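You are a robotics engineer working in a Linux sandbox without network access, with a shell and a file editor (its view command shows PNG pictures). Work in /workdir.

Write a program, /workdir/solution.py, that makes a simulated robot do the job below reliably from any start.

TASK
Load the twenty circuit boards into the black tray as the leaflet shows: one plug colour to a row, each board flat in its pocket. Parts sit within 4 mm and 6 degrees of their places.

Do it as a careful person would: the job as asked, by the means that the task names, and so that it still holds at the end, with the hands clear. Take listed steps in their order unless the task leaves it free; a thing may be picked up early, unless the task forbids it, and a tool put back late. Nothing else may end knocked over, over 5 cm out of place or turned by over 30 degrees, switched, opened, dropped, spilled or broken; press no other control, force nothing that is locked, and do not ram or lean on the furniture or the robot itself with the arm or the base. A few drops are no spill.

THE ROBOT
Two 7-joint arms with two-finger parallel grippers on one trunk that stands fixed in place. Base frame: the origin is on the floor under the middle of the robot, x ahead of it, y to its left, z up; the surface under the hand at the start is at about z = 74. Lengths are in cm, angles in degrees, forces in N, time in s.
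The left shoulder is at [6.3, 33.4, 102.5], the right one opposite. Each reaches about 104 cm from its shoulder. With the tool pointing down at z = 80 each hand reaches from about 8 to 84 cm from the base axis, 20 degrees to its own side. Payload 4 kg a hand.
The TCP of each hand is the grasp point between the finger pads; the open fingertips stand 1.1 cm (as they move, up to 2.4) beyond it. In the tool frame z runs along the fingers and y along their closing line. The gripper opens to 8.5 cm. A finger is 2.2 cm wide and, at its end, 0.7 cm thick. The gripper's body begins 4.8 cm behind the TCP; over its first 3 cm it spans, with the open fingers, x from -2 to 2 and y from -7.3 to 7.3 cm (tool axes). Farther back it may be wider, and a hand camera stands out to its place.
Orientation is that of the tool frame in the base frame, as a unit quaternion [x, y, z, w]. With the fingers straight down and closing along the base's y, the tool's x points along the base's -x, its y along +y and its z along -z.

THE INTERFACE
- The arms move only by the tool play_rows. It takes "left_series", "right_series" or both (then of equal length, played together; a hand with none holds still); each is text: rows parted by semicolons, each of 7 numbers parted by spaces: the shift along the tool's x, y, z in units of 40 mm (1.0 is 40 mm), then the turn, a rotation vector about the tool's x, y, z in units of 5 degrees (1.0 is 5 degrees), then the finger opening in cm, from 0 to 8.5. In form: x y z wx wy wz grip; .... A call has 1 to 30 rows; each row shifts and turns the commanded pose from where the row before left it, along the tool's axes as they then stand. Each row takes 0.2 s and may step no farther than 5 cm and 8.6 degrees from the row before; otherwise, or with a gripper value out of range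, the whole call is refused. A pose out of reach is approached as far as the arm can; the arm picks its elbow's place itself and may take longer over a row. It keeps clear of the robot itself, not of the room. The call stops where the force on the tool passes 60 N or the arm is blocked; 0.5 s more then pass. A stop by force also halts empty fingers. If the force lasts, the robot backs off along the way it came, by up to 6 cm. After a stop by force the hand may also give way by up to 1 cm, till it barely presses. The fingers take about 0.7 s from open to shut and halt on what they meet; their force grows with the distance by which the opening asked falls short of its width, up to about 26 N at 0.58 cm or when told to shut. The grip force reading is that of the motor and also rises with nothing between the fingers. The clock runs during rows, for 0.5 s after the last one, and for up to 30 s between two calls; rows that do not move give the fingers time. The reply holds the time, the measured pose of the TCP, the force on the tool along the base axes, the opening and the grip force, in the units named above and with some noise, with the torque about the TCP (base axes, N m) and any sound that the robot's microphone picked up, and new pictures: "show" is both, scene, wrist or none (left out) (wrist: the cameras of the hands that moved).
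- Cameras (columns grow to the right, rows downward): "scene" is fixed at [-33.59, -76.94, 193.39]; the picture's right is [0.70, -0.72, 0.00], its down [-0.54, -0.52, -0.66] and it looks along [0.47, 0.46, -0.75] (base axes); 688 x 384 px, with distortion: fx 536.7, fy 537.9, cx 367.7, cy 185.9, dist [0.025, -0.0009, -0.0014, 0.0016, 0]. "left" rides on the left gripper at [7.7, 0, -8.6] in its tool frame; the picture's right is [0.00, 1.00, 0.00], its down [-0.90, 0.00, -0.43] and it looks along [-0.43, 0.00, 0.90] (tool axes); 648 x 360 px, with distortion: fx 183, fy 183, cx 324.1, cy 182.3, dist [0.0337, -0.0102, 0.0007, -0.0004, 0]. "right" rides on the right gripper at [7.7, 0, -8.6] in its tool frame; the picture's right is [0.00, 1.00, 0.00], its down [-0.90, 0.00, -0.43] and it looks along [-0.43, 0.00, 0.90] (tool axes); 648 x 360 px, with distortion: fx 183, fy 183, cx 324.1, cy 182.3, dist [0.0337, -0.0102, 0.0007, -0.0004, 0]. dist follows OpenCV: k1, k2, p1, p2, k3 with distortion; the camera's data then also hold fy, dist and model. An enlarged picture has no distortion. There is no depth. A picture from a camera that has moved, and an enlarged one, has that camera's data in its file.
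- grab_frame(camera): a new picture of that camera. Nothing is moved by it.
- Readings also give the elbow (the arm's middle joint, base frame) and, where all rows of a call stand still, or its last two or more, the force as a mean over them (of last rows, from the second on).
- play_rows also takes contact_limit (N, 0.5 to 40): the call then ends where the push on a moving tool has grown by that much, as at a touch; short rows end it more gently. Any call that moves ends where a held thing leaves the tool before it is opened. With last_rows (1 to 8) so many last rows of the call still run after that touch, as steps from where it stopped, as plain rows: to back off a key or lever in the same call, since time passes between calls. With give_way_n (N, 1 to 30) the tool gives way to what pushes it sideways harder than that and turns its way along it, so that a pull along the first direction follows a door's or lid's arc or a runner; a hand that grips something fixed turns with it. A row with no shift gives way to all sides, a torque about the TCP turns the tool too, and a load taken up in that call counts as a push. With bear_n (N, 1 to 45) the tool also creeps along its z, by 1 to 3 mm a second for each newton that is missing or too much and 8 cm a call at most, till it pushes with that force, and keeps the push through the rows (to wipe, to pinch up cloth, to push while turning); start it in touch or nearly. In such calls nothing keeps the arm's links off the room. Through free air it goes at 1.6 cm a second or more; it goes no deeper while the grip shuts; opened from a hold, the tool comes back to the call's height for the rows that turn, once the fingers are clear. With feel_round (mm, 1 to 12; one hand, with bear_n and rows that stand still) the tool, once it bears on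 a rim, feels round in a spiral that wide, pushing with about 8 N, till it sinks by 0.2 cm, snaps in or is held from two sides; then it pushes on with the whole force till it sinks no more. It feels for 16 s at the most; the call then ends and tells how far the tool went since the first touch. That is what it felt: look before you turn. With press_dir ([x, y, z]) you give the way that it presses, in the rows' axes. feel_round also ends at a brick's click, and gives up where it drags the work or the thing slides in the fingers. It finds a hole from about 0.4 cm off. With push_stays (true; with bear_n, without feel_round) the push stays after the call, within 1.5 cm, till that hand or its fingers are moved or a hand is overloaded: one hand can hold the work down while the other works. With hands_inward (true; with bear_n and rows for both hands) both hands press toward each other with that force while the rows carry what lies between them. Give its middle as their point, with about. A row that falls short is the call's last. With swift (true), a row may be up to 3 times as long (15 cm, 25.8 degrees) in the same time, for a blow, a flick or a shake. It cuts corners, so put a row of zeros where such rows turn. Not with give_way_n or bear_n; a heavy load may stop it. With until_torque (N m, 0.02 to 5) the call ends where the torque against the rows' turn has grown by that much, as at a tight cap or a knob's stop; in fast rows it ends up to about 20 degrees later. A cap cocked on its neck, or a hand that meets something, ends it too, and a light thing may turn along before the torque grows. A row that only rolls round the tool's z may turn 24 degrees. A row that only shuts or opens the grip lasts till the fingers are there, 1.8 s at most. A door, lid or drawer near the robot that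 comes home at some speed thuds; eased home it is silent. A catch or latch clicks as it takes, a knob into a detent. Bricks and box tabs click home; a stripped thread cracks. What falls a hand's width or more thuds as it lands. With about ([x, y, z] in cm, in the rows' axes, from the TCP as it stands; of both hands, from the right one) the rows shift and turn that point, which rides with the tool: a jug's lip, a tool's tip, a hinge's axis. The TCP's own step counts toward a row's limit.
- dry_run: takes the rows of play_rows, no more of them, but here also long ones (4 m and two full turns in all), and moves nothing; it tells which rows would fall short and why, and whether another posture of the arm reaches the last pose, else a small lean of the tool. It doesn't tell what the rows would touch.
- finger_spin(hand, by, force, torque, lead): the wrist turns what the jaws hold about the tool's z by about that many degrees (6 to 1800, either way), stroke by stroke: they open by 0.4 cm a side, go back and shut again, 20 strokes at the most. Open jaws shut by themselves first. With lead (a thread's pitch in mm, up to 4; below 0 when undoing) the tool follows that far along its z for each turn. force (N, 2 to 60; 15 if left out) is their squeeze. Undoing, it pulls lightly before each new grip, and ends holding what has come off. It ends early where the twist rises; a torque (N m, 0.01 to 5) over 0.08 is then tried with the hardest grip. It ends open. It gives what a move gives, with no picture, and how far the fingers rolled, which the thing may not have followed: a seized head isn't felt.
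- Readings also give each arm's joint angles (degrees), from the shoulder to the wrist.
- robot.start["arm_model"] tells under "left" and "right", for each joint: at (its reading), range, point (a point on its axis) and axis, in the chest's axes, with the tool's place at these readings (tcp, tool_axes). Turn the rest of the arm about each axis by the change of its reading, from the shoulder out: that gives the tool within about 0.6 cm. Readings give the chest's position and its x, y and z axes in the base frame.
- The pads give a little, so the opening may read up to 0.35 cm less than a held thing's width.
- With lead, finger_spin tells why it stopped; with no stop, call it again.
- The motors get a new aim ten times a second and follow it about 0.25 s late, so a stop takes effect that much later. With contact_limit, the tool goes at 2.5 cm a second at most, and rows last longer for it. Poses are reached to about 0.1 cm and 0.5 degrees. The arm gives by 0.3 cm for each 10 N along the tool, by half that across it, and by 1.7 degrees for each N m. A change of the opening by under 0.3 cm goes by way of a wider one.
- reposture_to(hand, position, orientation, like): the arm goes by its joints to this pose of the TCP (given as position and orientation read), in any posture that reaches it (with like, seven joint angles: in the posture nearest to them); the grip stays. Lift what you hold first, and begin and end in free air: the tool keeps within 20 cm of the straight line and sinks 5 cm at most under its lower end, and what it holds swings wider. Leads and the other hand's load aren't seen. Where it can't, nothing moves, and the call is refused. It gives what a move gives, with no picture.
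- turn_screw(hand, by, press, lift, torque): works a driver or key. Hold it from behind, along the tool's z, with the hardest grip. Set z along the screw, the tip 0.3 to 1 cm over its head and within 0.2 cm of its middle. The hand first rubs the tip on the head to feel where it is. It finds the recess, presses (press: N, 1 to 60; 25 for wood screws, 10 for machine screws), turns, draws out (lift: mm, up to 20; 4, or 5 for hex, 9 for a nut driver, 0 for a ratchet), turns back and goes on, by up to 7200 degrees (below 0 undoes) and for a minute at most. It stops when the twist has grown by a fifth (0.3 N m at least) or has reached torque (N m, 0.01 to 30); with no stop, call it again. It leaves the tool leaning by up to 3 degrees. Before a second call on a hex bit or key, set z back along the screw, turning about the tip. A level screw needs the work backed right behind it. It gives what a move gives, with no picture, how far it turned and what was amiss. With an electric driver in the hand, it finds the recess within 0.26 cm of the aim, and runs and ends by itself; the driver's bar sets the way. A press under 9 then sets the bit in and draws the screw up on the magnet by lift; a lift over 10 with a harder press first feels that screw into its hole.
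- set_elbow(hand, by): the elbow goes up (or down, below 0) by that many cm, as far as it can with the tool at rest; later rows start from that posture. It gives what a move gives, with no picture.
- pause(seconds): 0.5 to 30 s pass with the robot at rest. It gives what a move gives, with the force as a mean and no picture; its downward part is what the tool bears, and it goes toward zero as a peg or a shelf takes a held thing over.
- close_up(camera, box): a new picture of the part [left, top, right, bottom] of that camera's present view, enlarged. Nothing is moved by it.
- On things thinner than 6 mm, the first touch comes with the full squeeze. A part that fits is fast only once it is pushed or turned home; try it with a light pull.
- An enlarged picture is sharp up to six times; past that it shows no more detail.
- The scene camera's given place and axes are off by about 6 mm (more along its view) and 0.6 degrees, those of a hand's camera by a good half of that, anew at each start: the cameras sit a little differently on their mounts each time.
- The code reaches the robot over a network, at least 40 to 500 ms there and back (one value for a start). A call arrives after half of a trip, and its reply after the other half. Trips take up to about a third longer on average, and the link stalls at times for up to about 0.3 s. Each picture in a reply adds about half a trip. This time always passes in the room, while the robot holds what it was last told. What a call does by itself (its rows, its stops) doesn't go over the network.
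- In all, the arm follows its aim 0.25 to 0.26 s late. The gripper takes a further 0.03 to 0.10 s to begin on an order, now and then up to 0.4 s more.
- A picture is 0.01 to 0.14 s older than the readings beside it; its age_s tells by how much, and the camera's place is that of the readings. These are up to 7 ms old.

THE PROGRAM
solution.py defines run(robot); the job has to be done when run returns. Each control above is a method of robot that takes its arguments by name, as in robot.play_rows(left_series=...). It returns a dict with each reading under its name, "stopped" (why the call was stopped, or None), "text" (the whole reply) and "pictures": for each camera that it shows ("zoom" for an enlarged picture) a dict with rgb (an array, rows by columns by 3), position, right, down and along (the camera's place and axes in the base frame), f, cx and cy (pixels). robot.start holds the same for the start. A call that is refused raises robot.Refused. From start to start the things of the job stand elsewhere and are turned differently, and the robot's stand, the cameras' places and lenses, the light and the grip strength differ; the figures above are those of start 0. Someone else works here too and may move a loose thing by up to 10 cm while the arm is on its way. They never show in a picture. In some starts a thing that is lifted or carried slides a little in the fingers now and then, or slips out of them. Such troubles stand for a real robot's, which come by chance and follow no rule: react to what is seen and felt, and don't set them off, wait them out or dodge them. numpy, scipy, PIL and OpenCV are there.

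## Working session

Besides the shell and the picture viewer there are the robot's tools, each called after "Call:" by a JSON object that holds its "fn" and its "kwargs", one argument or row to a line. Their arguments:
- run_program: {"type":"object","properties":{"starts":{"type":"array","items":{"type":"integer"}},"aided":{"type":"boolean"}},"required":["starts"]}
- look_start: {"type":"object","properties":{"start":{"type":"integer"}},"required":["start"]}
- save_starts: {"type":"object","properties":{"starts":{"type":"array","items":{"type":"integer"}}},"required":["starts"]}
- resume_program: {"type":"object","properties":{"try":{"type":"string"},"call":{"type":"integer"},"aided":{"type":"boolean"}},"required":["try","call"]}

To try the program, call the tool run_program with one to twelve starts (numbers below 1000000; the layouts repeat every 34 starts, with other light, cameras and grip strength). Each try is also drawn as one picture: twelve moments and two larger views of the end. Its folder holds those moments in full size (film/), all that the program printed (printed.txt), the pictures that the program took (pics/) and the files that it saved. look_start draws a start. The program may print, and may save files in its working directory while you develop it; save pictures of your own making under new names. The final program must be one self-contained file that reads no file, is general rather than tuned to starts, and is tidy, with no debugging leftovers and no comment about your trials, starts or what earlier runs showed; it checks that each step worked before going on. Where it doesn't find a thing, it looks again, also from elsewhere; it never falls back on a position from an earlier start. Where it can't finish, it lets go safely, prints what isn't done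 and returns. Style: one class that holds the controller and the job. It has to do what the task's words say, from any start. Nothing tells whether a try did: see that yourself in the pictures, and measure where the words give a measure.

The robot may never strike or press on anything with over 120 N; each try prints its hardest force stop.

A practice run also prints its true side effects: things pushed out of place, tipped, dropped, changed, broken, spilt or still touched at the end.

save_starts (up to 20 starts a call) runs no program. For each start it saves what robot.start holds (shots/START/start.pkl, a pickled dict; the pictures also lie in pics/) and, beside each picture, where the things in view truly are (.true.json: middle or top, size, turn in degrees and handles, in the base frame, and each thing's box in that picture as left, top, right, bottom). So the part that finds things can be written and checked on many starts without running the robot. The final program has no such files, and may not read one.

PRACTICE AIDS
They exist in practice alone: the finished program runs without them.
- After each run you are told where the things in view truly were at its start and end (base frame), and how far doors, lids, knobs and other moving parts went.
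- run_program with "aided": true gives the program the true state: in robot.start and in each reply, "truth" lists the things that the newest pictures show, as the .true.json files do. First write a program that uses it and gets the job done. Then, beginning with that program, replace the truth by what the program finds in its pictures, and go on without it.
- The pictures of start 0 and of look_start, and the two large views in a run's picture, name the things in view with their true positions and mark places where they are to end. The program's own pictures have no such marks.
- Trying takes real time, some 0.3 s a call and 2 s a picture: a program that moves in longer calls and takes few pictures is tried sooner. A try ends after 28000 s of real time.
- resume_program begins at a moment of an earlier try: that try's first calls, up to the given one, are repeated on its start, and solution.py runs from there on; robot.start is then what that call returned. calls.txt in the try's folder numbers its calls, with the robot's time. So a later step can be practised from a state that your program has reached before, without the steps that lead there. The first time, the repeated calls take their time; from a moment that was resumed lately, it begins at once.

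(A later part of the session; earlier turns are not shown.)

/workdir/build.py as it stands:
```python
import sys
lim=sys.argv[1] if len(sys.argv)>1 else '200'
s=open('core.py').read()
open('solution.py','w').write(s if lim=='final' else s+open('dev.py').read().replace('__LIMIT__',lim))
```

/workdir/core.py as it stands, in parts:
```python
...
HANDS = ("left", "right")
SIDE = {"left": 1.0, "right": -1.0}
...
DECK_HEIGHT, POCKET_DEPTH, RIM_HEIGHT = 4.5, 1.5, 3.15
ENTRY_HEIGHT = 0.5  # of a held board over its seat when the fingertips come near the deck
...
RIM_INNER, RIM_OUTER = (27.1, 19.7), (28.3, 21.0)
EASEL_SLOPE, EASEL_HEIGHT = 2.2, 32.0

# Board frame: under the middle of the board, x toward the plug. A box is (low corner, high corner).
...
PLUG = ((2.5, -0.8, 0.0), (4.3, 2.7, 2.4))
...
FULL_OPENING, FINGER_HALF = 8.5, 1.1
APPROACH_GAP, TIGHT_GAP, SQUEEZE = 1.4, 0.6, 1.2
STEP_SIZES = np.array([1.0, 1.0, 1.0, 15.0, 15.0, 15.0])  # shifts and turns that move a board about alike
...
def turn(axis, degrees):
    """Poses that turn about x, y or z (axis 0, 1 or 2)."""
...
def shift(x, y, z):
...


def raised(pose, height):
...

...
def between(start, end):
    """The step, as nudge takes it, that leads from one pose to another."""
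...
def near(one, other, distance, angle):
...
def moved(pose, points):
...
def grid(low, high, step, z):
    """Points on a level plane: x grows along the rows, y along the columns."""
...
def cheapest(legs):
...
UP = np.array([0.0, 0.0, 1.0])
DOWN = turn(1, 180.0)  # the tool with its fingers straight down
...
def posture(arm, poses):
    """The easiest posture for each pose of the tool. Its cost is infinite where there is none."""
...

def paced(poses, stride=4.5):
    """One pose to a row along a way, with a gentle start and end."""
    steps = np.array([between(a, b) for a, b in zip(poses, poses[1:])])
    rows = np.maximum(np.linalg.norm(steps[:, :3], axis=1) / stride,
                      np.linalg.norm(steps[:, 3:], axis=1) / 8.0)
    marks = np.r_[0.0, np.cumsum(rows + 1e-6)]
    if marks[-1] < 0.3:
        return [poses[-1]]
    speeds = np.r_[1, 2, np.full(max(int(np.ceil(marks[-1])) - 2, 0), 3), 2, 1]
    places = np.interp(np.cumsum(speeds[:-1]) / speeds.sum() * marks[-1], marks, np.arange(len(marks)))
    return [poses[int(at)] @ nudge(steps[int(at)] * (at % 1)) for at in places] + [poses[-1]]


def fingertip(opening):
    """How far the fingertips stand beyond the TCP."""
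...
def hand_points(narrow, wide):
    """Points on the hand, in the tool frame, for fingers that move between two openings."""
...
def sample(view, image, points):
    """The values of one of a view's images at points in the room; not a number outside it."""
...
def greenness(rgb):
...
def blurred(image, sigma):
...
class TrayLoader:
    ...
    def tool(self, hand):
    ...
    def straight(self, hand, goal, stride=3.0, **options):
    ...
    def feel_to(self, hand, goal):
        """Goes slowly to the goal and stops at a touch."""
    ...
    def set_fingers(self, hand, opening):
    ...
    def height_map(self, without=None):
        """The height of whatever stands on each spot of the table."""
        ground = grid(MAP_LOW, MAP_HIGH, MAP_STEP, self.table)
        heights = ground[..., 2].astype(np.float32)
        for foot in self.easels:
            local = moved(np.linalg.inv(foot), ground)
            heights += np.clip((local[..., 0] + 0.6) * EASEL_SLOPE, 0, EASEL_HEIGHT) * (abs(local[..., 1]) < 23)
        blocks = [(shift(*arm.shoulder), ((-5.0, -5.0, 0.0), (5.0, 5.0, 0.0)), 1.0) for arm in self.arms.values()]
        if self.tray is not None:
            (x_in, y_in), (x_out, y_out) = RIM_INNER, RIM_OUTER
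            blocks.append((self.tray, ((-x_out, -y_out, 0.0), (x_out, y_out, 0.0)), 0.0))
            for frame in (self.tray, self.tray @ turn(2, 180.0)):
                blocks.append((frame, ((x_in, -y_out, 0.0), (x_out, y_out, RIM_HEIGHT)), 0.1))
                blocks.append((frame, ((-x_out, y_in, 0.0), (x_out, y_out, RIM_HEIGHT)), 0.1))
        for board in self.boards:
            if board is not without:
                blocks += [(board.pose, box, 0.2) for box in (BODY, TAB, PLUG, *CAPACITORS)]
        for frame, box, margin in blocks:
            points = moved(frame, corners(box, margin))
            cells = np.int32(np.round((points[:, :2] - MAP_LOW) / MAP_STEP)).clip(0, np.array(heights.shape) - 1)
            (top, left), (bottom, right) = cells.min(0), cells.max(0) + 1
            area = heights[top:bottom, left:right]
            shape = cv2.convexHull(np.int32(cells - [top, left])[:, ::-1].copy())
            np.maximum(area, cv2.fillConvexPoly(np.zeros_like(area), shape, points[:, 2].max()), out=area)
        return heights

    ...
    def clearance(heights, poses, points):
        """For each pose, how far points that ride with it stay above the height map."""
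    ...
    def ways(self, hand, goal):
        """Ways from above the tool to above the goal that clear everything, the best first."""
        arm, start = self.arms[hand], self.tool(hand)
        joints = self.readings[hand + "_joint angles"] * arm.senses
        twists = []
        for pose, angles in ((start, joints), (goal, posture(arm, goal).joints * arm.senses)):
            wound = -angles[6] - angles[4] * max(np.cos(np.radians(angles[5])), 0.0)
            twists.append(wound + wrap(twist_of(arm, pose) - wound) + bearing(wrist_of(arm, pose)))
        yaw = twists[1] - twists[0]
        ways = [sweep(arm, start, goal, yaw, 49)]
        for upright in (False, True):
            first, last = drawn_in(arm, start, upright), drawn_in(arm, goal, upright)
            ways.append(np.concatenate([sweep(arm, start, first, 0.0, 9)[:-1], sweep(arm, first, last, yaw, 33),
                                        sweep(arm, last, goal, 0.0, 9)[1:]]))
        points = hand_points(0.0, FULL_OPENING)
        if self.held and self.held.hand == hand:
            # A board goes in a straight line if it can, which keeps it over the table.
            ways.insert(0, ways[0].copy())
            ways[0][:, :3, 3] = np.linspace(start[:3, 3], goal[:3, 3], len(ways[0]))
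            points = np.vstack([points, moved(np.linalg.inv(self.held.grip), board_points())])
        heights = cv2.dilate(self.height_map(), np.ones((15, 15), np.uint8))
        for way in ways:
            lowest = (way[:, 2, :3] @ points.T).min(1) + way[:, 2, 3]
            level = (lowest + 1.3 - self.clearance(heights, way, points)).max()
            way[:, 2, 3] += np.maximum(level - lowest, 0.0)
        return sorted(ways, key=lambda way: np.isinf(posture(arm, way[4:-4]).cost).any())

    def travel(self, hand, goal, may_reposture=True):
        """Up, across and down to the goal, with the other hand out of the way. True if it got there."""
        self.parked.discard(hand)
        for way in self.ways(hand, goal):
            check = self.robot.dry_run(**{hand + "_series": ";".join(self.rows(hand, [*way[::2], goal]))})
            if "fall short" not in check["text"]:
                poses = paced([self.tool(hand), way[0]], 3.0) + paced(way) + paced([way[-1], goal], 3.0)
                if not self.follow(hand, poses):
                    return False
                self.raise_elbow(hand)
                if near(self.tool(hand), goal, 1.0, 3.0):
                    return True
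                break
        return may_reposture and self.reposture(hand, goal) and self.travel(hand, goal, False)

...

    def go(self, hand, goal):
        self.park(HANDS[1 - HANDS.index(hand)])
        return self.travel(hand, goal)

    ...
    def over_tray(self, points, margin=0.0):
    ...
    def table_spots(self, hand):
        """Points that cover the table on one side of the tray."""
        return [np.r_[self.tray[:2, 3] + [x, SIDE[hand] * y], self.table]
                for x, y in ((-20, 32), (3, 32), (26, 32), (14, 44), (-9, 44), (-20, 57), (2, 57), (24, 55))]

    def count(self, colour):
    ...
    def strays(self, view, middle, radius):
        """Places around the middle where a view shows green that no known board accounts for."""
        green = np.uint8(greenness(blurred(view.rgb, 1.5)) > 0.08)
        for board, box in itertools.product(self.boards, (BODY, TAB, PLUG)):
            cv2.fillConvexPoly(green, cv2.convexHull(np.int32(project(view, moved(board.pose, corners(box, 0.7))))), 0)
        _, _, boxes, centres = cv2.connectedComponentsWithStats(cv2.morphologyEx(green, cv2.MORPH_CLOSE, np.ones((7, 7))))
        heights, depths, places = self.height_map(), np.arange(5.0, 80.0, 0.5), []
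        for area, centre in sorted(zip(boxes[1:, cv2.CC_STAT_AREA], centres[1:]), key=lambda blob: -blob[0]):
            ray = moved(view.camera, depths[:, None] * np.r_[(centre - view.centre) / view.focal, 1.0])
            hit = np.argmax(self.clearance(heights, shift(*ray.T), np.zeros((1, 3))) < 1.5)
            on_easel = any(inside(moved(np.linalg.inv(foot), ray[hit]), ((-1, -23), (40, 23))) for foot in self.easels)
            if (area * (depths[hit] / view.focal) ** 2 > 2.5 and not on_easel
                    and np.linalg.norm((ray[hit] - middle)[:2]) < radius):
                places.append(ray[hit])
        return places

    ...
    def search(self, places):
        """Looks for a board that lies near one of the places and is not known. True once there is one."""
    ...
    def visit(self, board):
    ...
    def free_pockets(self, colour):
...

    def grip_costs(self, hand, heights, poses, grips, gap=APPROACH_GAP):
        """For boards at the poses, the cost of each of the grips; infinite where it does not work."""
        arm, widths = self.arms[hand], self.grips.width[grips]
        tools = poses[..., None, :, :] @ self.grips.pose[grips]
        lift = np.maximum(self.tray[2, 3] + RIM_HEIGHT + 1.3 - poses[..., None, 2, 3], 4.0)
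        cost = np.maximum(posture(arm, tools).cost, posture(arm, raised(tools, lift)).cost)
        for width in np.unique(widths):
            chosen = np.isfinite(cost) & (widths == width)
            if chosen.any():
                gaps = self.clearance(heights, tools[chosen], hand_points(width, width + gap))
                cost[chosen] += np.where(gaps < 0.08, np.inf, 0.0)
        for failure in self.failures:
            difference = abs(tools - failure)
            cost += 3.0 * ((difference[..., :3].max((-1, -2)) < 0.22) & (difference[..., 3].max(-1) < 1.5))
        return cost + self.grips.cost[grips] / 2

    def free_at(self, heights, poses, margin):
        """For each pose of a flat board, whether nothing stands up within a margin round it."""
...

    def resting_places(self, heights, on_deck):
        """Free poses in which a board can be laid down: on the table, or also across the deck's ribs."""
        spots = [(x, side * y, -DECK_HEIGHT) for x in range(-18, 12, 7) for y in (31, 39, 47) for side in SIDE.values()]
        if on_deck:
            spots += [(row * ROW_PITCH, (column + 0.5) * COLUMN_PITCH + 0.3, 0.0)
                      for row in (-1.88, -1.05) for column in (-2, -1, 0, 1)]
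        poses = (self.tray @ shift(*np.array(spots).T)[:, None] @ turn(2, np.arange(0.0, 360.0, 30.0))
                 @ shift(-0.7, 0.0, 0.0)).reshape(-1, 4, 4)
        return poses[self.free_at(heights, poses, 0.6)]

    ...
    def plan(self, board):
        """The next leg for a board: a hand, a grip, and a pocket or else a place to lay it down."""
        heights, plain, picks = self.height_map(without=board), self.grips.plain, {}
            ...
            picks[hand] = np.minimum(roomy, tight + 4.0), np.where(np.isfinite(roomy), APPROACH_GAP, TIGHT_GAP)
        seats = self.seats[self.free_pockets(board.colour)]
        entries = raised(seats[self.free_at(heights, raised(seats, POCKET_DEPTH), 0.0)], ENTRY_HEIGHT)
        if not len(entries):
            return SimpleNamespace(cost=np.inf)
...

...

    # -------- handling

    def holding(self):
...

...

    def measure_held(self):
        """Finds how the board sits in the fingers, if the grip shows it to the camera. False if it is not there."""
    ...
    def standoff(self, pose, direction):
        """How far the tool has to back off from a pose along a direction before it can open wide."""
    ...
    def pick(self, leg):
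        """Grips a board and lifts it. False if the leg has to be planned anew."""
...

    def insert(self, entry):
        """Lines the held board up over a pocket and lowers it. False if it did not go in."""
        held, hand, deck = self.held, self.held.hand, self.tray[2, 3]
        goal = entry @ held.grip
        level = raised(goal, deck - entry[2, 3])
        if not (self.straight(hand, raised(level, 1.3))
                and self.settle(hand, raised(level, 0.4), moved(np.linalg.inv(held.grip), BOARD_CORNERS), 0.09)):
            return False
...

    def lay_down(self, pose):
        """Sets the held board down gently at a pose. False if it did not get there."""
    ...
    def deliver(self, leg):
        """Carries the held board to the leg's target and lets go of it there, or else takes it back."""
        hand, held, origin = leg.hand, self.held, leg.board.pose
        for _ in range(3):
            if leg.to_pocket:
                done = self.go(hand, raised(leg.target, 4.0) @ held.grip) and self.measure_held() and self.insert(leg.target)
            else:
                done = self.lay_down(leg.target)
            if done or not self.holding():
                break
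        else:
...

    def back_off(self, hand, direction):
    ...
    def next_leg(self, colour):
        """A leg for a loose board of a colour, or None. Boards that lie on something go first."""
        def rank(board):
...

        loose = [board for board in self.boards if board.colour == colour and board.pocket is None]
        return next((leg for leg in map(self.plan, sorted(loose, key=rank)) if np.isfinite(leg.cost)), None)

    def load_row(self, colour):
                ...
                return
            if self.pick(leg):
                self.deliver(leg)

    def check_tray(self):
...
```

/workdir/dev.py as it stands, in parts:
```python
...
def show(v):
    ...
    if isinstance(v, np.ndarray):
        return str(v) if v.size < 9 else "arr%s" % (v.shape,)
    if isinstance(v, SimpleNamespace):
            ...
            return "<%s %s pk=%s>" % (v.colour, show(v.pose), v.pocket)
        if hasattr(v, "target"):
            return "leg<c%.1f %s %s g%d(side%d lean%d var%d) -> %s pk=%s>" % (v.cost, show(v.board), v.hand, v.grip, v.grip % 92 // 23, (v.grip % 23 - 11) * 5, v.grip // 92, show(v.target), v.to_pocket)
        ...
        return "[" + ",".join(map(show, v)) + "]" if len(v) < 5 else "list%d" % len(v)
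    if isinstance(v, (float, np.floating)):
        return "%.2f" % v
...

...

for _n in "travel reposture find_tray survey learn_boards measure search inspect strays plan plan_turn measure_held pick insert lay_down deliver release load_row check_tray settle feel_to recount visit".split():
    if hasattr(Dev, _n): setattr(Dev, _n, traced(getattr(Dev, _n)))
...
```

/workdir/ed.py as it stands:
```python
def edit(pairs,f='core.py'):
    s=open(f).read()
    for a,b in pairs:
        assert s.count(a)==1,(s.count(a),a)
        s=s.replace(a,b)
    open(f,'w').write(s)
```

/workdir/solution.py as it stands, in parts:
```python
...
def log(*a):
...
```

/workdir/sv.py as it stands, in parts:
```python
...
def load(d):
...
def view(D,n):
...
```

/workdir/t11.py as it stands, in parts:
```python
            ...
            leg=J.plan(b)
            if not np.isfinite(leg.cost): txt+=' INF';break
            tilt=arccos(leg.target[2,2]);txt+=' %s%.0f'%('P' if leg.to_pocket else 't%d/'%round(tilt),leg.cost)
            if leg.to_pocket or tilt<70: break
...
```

```bash
cd /workdir && f(){ sed -n $2p runs/$1/log.txt | sed -E 's/ +/ /g' | cut -c1-${3:-210}; echo ...; }; f 013_start7 335,360 260; python3 sv.py 3 300 runs/013_start2 61 62 90 91 212 213; cat > seatstat.py <<'E'
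import sys,re,numpy as np
np.set_printoptions(precision=2,suppress=True)
for d in sys.argv[1:]:
    L=open(d+'/log.txt').read().split('\n')
    E=np.array([[float(x) for x in re.search(r'\[(.*)\]',l).group(1).split()] for l in L if l.startswith('end') and '[' in l])
    print(d,len(E),[l.split('[')[0] for l in L if l.strip().startswith('tray')][0],'mean',E.mean(0)[:2],'max',abs(E).max(0))
E
python3 seatstat.py runs/012* runs/013*
```

```text
 fits view48 [48] P(77.01 2.55 77.42 y0.2 t0.1)
 =measure_held True P(77.01 2.55 77.42 y0.2 t0.1) dgrip [ 0.05 -0.03 -0.03 0.02 -0.12 0.11]
 =insert True 
 release 0.60
 #192 t339.1 play_rows right rows2 [79.65 3.6 81.04] F [ 1.2 -0.7 -0.1] o 4.14 g 0.1 q [ 27 69 -17 41 42 50 128] 
 #193 t340.8 play_rows right rows4 [79.72 3.64 85.04] F [0.7 1.1 0.9] o 4.14 g 0.0 q [ 27 67 -18 39 41 54 131] 
 #194 t342.4 play_rows right rows2 [79.69 3.58 84.99] F [ 1. 0.1 -0.1] o 8.46 g 0.1 q [ 27 67 -18 39 41 54 131] 
 measure right <white P(77.01 2.55 77.42 y0.2 t0.1) pk=None>
 fits view49 [45] P(77.04 2.44 77.03 y-0.8 t0.2)
 =measure True <white P(77.04 2.44 77.03 y-0.8 t0.0) pk=3> seat [ 0.09 -0.19 0.14 -0.01 -0.01 -0.89]
 =release None 
 =deliver None 
 plan <white P(49.17 -20.32 73.96 y-90.3 t0.0) pk=None>
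 =plan leg<c0.6 <white P(49.17 -20.32 73.96 y-90.3 t0.0) pk=None> left g7(side0 lean-20 var0) -> P(76.92 17.35 77.39 y0.1 t0.0) pk=True> 
 pick leg<c0.6 <white P(49.17 -20.32 73.96 y-90.3 t0.0) pk=None> left g7(side0 lean-20 var0) -> P(76.92 17.35 77.39 y0.1 t0.0) pk=True>
 travel right T(38.16 -59.99 99.89 y140.0 t0.0)
 #197 t347.9 play_rows right rows17 [ 57.71 -44.71 91.42] F [ 0.3 0.2 -0.7] o 8.46 g 0.0 q [-4 39 1 76 15 70 67] 
 #198 t352.1 play_rows right rows16 [ 38.32 -60.22 99.82] F [-0.6 -0.6 0.3] o 8.46 g 0.1 q [-22 19 26 94 -9 69 9] 
 =travel True 
 travel left T(50.10 -23.25 81.65 y-90.3 t20.0)
 #200 t359.1 play_rows left rows28 [ 50.18 -23.23 81.46] F [-0.2 1. 0.2] o 8.5 g 0.1 q [ 30 64 -41 58 -151 -52 29] 
 =travel True 
 measure left <white P(49.17 -20.32 73.96 y-90.3 t0.0) pk=None>
 fits view50 [52] P(49.06 -20.30 73.86 y-90.5 t0.3)
 =measure True <white P(49.06 -20.29 73.87 y-90.5 t0.0) pk=None>
 #202 t361.5 play_rows left rows2 [ 50.18 -23.23 81.48] F [-0.1 -0.3 0.6] o 4.91 g 0.2 q [ 30 64 -41 58 -151 -52 29] 
...
runs/012_start0 20   tray P(55.14 4.99 78.49 y0.1 t0.0)  mean [0.06 0.1 ] max [0.2  0.25 0.13 0.02 0.02 0.74]
runs/012_start3 20   tray P(65.17 10.03 78.54 y0.1 t0.0)  mean [ 0.1  -0.02] max [0.26 0.18 0.05 0.23 0.02 1.1 ]
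runs/013_start1 20   tray P(60.04 -5.02 78.56 y0.1 t0.0)  mean [0.01 0.09] max [0.15 0.23 0.06 0.02 0.03 0.77]
runs/013_start12 20   tray P(55.07 -0.02 78.59 y-0.1 t0.0)  mean [-0.04 -0.05] max [0.24 0.3  0.04 0.05 0.02 0.72]
runs/013_start16 20   tray P(65.15 10.03 78.43 y-0.1 t0.0)  mean [ 0.06 -0.01] max [0.24 0.16 0.09 0.04 0.02 0.55]
runs/013_start2 20   tray P(55.11 -10.00 78.59 y-0.0 t0.0)  mean [-0.01 -0.02] max [0.18 0.27 0.06 0.04 0.02 0.98]
runs/013_start22 20   tray P(65.06 10.01 78.54 y-0.0 t0.0)  mean [ 0.03 -0.11] max [0.18 0.25 0.12 0.04 0.02 1.05]
runs/013_start4 20   tray P(65.12 0.01 78.43 y0.0 t0.0)  mean [-0.01  0.06] max [0.21 0.23 0.07 0.07 0.02 0.64]
runs/013_start7 20   tray P(60.13 9.95 78.39 y0.1 t0.0)  mean [0.13 0.02] max [0.26 0.14 0.01 0.04 0.03 0.97]
runs/013_start8 20   tray P(55.14 15.03 78.54 y0.0 t0.0)  mean [-0.11 -0.05] max [0.34 0.25 0.08 0.02 0.04 0.97]
```

View /workdir/v/a.png

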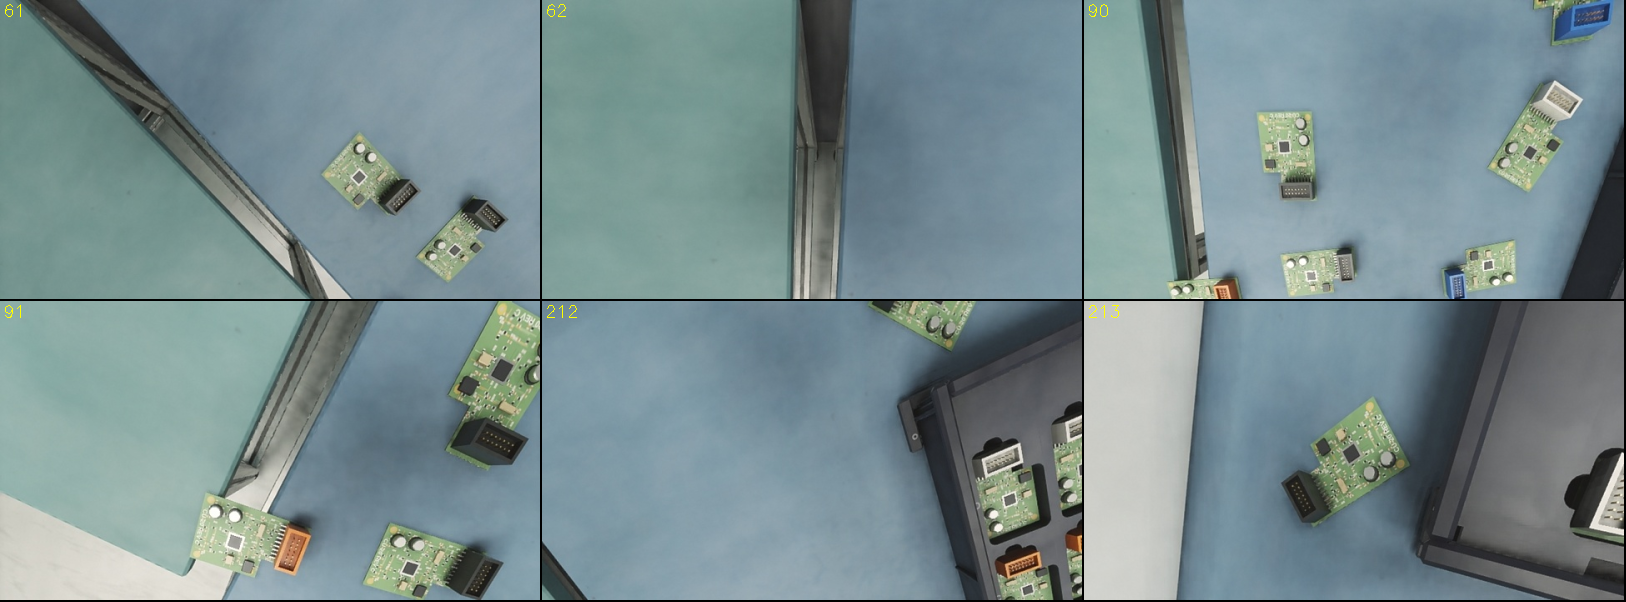

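```bash
cd /workdir && export OMP_NUM_THREADS=1 && cat > t13.py <<'E'
from core import *
import sv,sys
D=sv.load('runs/013_start2');T=D['tray']
g=moved(T,grid((-40,-80),(60,85),0.15,-4.5))
acc=np.zeros(g.shape);W=np.full(g.shape[:2],1e9)
for n in list(range(14,30))+list(range(33,120,1))+[212,213]:
    v=sv.view(D,n)
    if v.focal>500: continue
    im=np.stack([sample(v,v.rgb[...,i],g) for i in range(3)],-1)
    d=np.linalg.norm((g-v.camera[:3,3])[...,:2],axis=-1);d[np.isnan(im[...,0])]=1e9
    m=d<W;acc[m]=im[m];W[m]=d[m]
im=np.uint8(acc[::-1,::-1,::-1]).copy()
for x in range(-40,61,10): cv2.putText(im,str(x),(2,int((60-x)/.15)),0,.45,(0,0,255),1);cv2.line(im,(0,int((60-x)/.15)),(30,int((60-x)/.15)),(0,0,255))
for y in range(-80,81,10): cv2.putText(im,str(y),(int((85-y)/.15),12),0,.45,(0,0,255),1);cv2.line(im,(int((85-y)/.15),0),(int((85-y)/.15),25),(0,0,255))
s=cv2.imread('runs/013_start2/film/'+sorted(__import__('os').listdir('runs/013_start2/film'))[0]);s=cv2.resize(s,None,fx=im.shape[1]/s.shape[1],fy=im.shape[1]/s.shape[1])
cv2.imwrite('v/a.png',np.vstack([im,s]))
E
python3 t13.py; sed -n 1619,1626p runs/013_start2/log.txt | cut -c1-200
```

```text
  plan <black P(91.66 6.25 74.09 y43.5 t0.0) pk=None>
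  =plan leg<c7.3 <black P(91.66 6.25 74.09 y43.5 t0.0) pk=None> left g686(side1 lean40 var7) -> P(38.31 -17.36 77.59 y-0.0 t0.0) pk=True> 
  pick leg<c7.3 <black P(91.66 6.25 74.09 y43.5 t0.0) pk=None> left g686(side1 lean40 var7) -> P(38.31 -17.36 77.59 y-0.0 t0.0) pk=True>
    travel left T(92.80 9.74 82.05 y145.5 t40.0)
      #810 t1226.2 play_rows left rows16 [92.74  9.64 81.97] F [-0.9  0.9 -0.2] o 8.52 g 0.1 q [ 10  76   0  28 -24  42  37] 
    =travel True 
    measure left <black P(91.66 6.25 74.09 y43.5 t0.0) pk=None>
      fits view215 [37] P(91.64 6.30 74.09 y43.5 t0.3)
```

View /workdir/v/a.png

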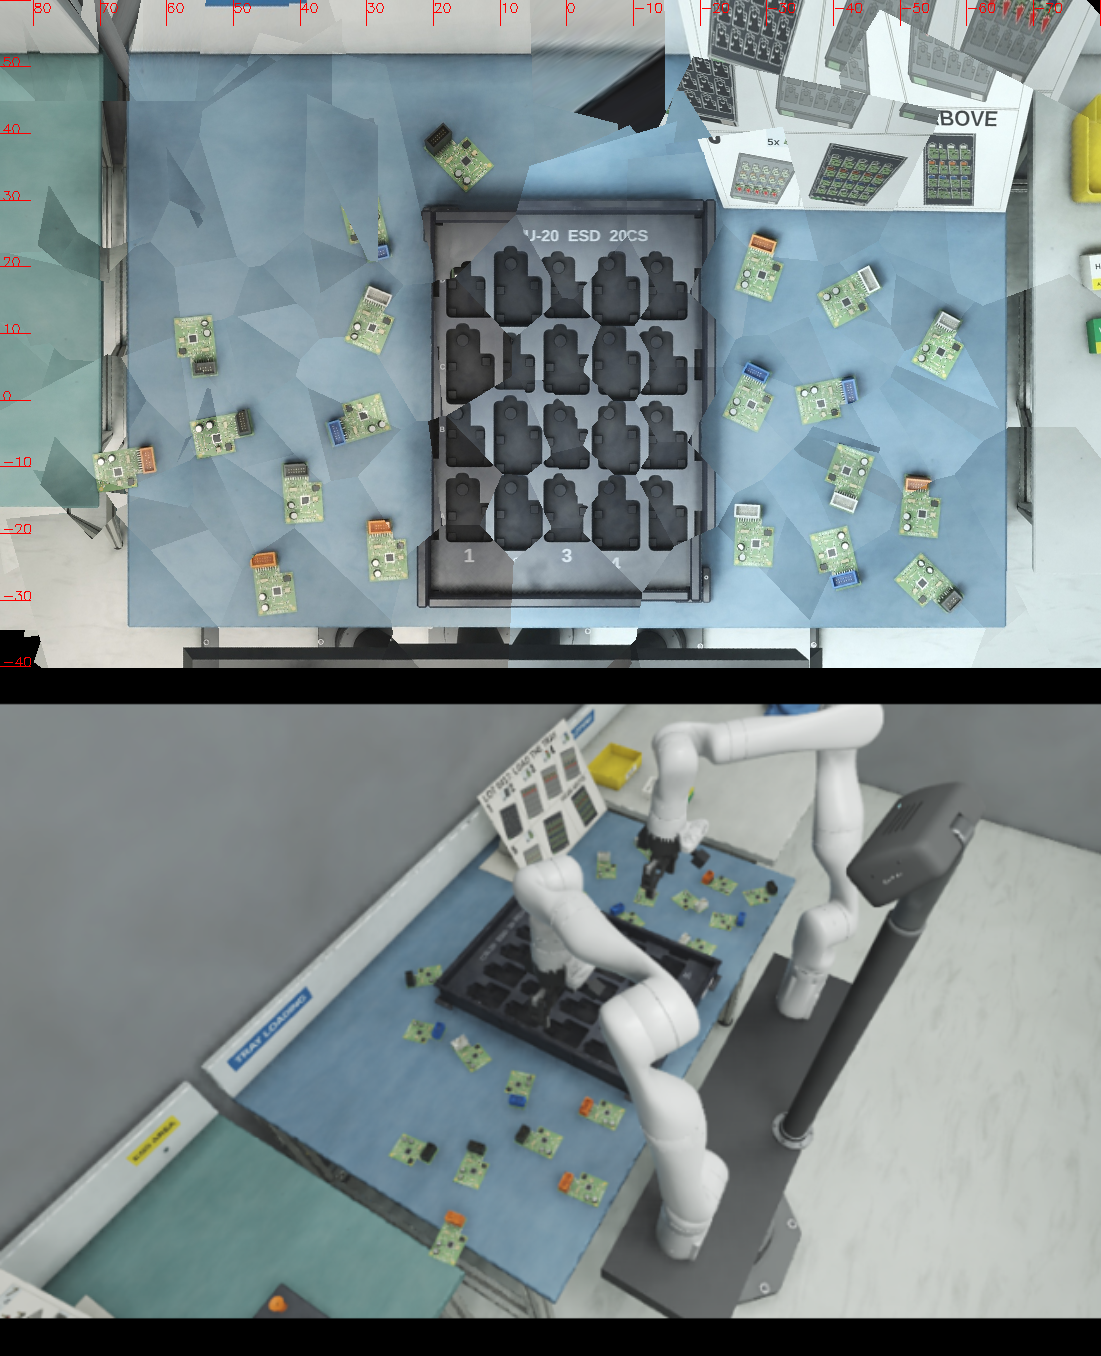

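```bash
cd /workdir && export OMP_NUM_THREADS=1 && cp core.py core_v2.py && grep -n "left rows" runs/013_start7/log.txt | awk -F'q \\[' '{split($2,a," "); if (a[6]+0<12) print}' | head -3 | cut -c1-200; python3 - <<'E'
from ed import edit
edit([
("EASEL_SLOPE, EASEL_HEIGHT = 2.2, 32.0\n","BENCH_RAIL = ((51.0, -90.0, 0.0), (60.0, 90.0, 12.0))\nEASEL_SLOPE, EASEL_HEIGHT, EASEL_HALF = 2.2, 32.0, 23.0\n"),
("(abs(local[..., 1]) < 23)","(abs(local[..., 1]) < EASEL_HALF)"),
('''            blocks.append((self.tray, ((-x_out, -y_out, 0.0), (x_out, y_out, 0.0)), 0.0))
''','''            blocks += [(self.tray, ((-x_out, -y_out, 0.0), (x_out, y_out, 0.0)), 0.0), (self.tray, BENCH_RAIL, 0.0)]
'''),
('''        if self.held and self.held.hand == hand:
            # A board goes in a straight line if it can, which keeps it over the table.
''','''        carrying = self.held and self.held.hand == hand
        if carrying:
            # A board goes in a straight line if it can, which keeps it over the table, and it stays low.
'''),
('''            level = (lowest + 1.3 - self.clearance(heights, way, points)).max()
            way[:, 2, 3] += np.maximum(level - lowest, 0.0)
''','''            needed = np.maximum(lowest - self.clearance(heights, way, points), self.table + PLUG[1][2]) + 1.3
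            way[:, 2, 3] += np.maximum((arch(way, needed) if carrying else needed.max()) - lowest, 0.0)
'''),
('''def paced(poses, stride=4.5):
''','''def arch(way, needed):
    """Heights along a way that rise and fall just once, at a gentle slope, and are never less than needed."""
    steps = np.array([between(a, b) for a, b in zip(way, way[1:])])
    along = np.r_[0.0, np.cumsum(np.linalg.norm(steps / STEP_SIZES, axis=1))]
    heights = (needed - 0.6 * np.maximum(abs(along[:, None] - along) - 2.0, 0.0)).max(1)
    return np.minimum(np.maximum.accumulate(heights), np.maximum.accumulate(heights[::-1])[::-1])


def paced(poses, stride=4.5):
'''),
('''        """Up, across and down to the goal, with the other hand out of the way. True if it got there."""
''','''        """Up, across and down to the goal. True if it got there."""
'''),
('''                if near(self.tool(hand), goal, 1.0, 3.0):
                    return True
''','''                bent_back = self.readings[hand + "_joint angles"][5] * self.arms[hand].senses[5] < 0
                if near(self.tool(hand), goal, 1.0, 3.0) and not (bent_back and may_reposture and not self.held):
                    return True
'''),
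('''    def go(self, hand, goal):
''','''    def go(self, hand, goal):
        """Travels to the goal with the other hand out of the way."""
'''),
('''        return [np.r_[self.tray[:2, 3] + [x, SIDE[hand] * y], self.table]
                for x, y in ((-20, 32), (3, 32), (26, 32), (14, 44), (-9, 44), (-20, 57), (2, 57), (24, 55))]
''','''        spots = ((37, 10), (26, 32), (3, 32), (-20, 32), (-9, 44), (14, 44), (24, 55), (2, 57), (-20, 57))
        return [np.r_[self.tray[:2, 3] + [x, SIDE[hand] * y], self.table] for x, y in spots]
'''),
('''        green = np.uint8(greenness(blurred(view.rgb, 1.5)) > 0.08)
''','''        smooth = blurred(view.rgb, 1.5)
        green = np.uint8((greenness(smooth) > 0.08) & (smooth[..., 0] + 12 > 0.88 * (smooth[..., 2] + 12)))
'''),
("((-1, -23), (40, 23))) for foot","((-1, -EASEL_HALF), (40, EASEL_HALF))) for foot"),
('''    def resting_places(self, heights, on_deck):
''','''    def entries(self, heights, colour):
        """The poses in which a board can be let go over the open pockets of its row."""
        seats = self.seats[self.free_pockets(colour)]
        return raised(seats[self.free_at(heights, raised(seats, POCKET_DEPTH), 0.0)], ENTRY_HEIGHT)

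    def resting_places(self, heights, on_deck):
'''),
('''        seats = self.seats[self.free_pockets(board.colour)]
        entries = raised(seats[self.free_at(heights, raised(seats, POCKET_DEPTH), 0.0)], ENTRY_HEIGHT)
''','''        entries = self.entries(heights, board.colour)
'''),
('''    # -------- handling
''','''    def plan_push(self, board):
        """A stroke of shut fingers against the plug of a board that no grip suits, toward open room."""
        heights, plug, points = self.height_map(without=board), moved(board.pose, PLUG).mean(0), hand_points(0.0, 0.0)
        if not len(self.entries(heights, board.colour)):
            return SimpleNamespace(cost=np.inf)
        choices = itertools.product(range(0, 360, 15), (-0.9, 0.0, 0.9), range(0, 360, 30), range(-40, 41, 20))
        heading, aside, yaw, lean = np.array(list(choices)).T
        frames, along = shift(*plug) @ turn(2, heading), np.linspace(-3.8, 2.2, 5)[:, None]
        tools = (frames @ shift(along, aside, FINGER_HALF * abs(np.sin(np.radians(lean))) - 0.4)
                 @ turn(2, yaw) @ turn(1, lean) @ DOWN @ shift(0.0, 0.0, -fingertip(0.0)))
        in_tray = self.over_tray(plug, -1.5)
        room = self.tray[None] if in_tray else self.resting_places(heights, on_deck=False)
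        cost = KDTree(room[:, :3, 3]).query(plug + 5.0 * frames[:, :3, 0])[0] + abs(aside) + abs(lean) / 100
        gaps = np.minimum(self.clearance(self.height_map(), tools[0], points), self.clearance(heights, tools, points).min(0))
        cost[gaps < 0.1] = np.inf
        strokes = []
        for hand in HANDS:
            total = cost + self.failure_costs(tools[0]) + posture(self.arms[hand], tools[[0, -1]]).cost.max(0) / 3
            start, end = tools[[0, -1], total.argmin()]
            strokes.append(SimpleNamespace(cost=total.min(), board=board, hand=hand, grip=None, start=start, end=end))
        return cheapest(strokes)

    # -------- handling
'''),
('''        for failure in self.failures:
            difference = abs(tools - failure)
            cost += 3.0 * ((difference[..., :3].max((-1, -2)) < 0.22) & (difference[..., 3].max(-1) < 1.5))
        return cost + self.grips.cost[grips] / 2
''','''        return cost + self.failure_costs(tools) + self.grips.cost[grips] / 2
'''),
('''    def grip_costs(self, hand, heights, poses, grips, gap=APPROACH_GAP):
''','''    def failure_costs(self, tools):
        """An extra cost for poses of the tool that are like one that has failed."""
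        alike = np.array([0.22, 0.22, 0.22, 1.5])
        return 3.0 * sum((abs(tools - failure) < alike).all((-1, -2)) for failure in self.failures)

    def grip_costs(self, hand, heights, poses, grips, gap=APPROACH_GAP):
'''),
('''    def insert(self, entry):
''','''    def push(self, stroke):
        hand, start = stroke.hand, stroke.start
        if self.go(hand, raised(start, self.standoff(start, UP))):
            self.set_fingers(hand, 0.0)
            if self.feel_to(hand, start):
                self.feel_to(hand, stroke.end)
                self.straight(hand, shift(*(start - stroke.end)[:3, 3] / 10) @ self.tool(hand))
            self.back_off(hand, UP)
        self.failures.append(start)
        self.visit(stroke.board)

    def insert(self, entry):
'''),
('''        for _ in range(3):
            if leg.to_pocket:
                done = self.go(hand, raised(leg.target, 4.0) @ held.grip) and self.measure_held() and self.insert(leg.target)
            else:
                done = self.lay_down(leg.target)
''','''        for x, y in ((0.0, 0.0), (0.0, 0.0), (-0.12, 0.12), (0.12, -0.12), (-0.12, -0.12), (0.12, 0.12)):
            target = leg.target @ shift(x, y, 0.0)
            done = self.insert(target) if leg.to_pocket else self.lay_down(target)
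'''),
('''        held, hand, deck = self.held, self.held.hand, self.tray[2, 3]
        goal = entry @ held.grip
''','''        held, hand, deck = self.held, self.held.hand, self.tray[2, 3]
        if not (self.go(hand, raised(entry, 4.0) @ held.grip) and self.measure_held()):
            return False
        goal = entry @ held.grip
'''),
('''        loose = [board for board in self.boards if board.colour == colour and board.pocket is None]
        return next((leg for leg in map(self.plan, sorted(loose, key=rank)) if np.isfinite(leg.cost)), None)
''','''        loose = sorted((board for board in self.boards if board.colour == colour and board.pocket is None), key=rank)
        legs = itertools.chain(map(self.plan, loose), map(self.plan_push, loose))
        return next((leg for leg in legs if np.isfinite(leg.cost)), None)
'''),
('''        """A leg for a loose board of a colour, or None.''','''        """A leg, or else a push, for a loose board of a colour, or None.'''),
('''            if self.pick(leg):
                self.deliver(leg)
''','''            if leg.grip is None:
                self.push(leg)
            elif self.pick(leg):
                self.deliver(leg)
'''),
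])
edit([('''        if hasattr(v, "target"):''','''        if hasattr(v, "end"):
            return "push<c%.1f %s %s %s -> %s>" % (v.cost, show(v.board), v.hand, show(v.start), show(v.end))
        if hasattr(v, "target"):'''),("plan plan_turn","plan plan_turn plan_push push"),('''    if isinstance(v, (float, np.floating)):''','''    if isinstance(v, dict):
        return "dict"
    if isinstance(v, (float, np.floating)):'''),('return str(v) if v.size < 9','return " ".join(str(v).split()) if v.size < 9')],'dev.py')
edit([("if not np.isfinite(leg.cost): txt+=' INF';break","""if not np.isfinite(leg.cost):
                s=J.plan_push(b);txt+=' INF' if not np.isfinite(s.cost) else ' PUSH%d'%np.degrees(np.arcsin(side*(s.end-s.start)[1,3]/6.001));break""")],'t11.py')
E
python3 t11.py 14 flat back side end
```

```text
44:    #40 t74.8 play_rows left rows10 [61.89 21.02 87.06] F [-0.3  0.4 -0.3] o 8.52 g 0.1 q [ 12  31   0 116   1  -4  -1] 
270:        #161 t285.9 play_rows left rows30 [ 49.28 -23.73  80.47] F [-0.3 -0.6 -0.8] o 1.81 g 41.0 q [  72   62    3   72 -115  -49   61] 
275:      #163 t288.6 play_rows left rows4 [ 49.1  -23.84  78.87] F [ 0.8 -0.5  0.2] o 1.81 g 40.9 q [  73   64    4   71 -114  -49   59] 
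flat 0.5s g2.0 y17: P1 | g5.0 y112: P1 | g3.0 y-147: P4 | g0.0 y88: P0 | g0.5 y-76: PUSH0 | g1.0 y-48: PUSH29 | g0.5 y94: P1 | g0.5 y-174: t0/4 | g5.0 y-99: P1 | g0.5 y57: P0 | g2.0 y-41: P1 | g3.0 y139: t0/4 | g0.0 y169: t0/4 | g0.0 y129: P1
back 1.6s g2.0 y-93: t42/5 | g2.0 y-176: PUSH44 | g0.0 y64: t167/9 t42/5 | g3.0 y68: t167/9 t42/5 | g0.5 y-29: t42/6 | g5.0 y-44: t42/5 | g0.5 y2: PUSH29 | g3.0 y59: t167/9 t42/5 | g0.5 y129: t167/13 t42/5 | g5.0 y54: t167/9 t42/5 | g5.0 y-152: t58/5 | g0.0 y-117: t167/10 t42/5 | g3.0 y-41: t42/5 | g0.5 y83: t167/12 t42/5
side 0.7s g3.0 y29: t0/5 | g1.0 y162: t0/5 | g1.0 y-21: t0/6 | g0.0 y-10: t0/7 | g2.0 y33: t0/6 | g3.0 y176: P2 | g5.0 y-21: t0/5 | g0.5 y17: t0/6 | g1.0 y165: P2 | g2.0 y159: P1 | g1.0 y-144: t0/7 | g0.5 y-163: t0/5 | g5.0 y153: t25/5 | g2.0 y17: t0/4
end 1.4s g0.0 y64: PUSH14 | g2.0 y71: t25/5 | g2.0 y131: t25/5 | g0.5 y56: PUSH29 | g0.5 y65: PUSH29 | g1.0 y101: t25/5 | g2.0 y80: t42/6 | g0.5 y113: PUSH14 | g2.0 y79: t25/5 | g0.0 y47: PUSH14 | g3.0 y63: t25/5 | g0.0 y45: PUSH0 | g5.0 y62: t25/5 | g1.0 y132: PUSH29
```

```bash
cd /workdir && cat > exp2.py <<'E'

class Dev(Dev):
    rng = None; drop = False; drops = 0; cut = None; last = None
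    def deliver(self, leg):
        if self.rng is None: self.rng = np.random.default_rng(int(abs(self.readings["left_force"][0]) * 10 + self.tray[0, 3] * 1000))
        seated = sum(b.pocket is not None for b in self.boards)
        self.drop = leg.to_pocket and seated != self.last and self.rng.random() < 0.7
        self.last = seated
        return super().deliver(leg)
    def rows(self, hand, poses):
        rows = super().rows(hand, poses)
        if self.cut is not None:
            rows = [r if i < self.cut else r.rsplit(" ", 1)[0] + " %.2f" % (self.held.width + 1.0) for i, r in enumerate(rows)]
        return rows
    def follow(self, hand, poses, **o):
        if self.drop and self.held and self.held.hand == hand and len(poses) > 12:
            self.drop = False; self.drops += 1
            y = np.array([abs(between(self.tray, p @ np.linalg.inv(self.held.grip))[1]) for p in poses])
            k = int(np.argmin(abs(y - self.rng.uniform(19, 29)))) if self.rng.random() < 0.65 else int(self.rng.integers(2, len(poses) - 1))
            log("DROP", k, len(poses), show(poses[k] @ np.linalg.inv(self.held.grip)))
            self.cut = min(k + 1, len(poses) - 1)
            super().follow(hand, poses[:k + 5]); self.cut = None
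            self.opening[hand] = self.held.width + 1.0
            return False
        return super().follow(hand, poses, **o)
    def finish(self):
        print("drops", self.drops); super().finish()
E
python3 build.py 300 && cat exp2.py >> solution.py && python3 -c "import solution"; rm -f log.txt
```

```text
(no output)
```

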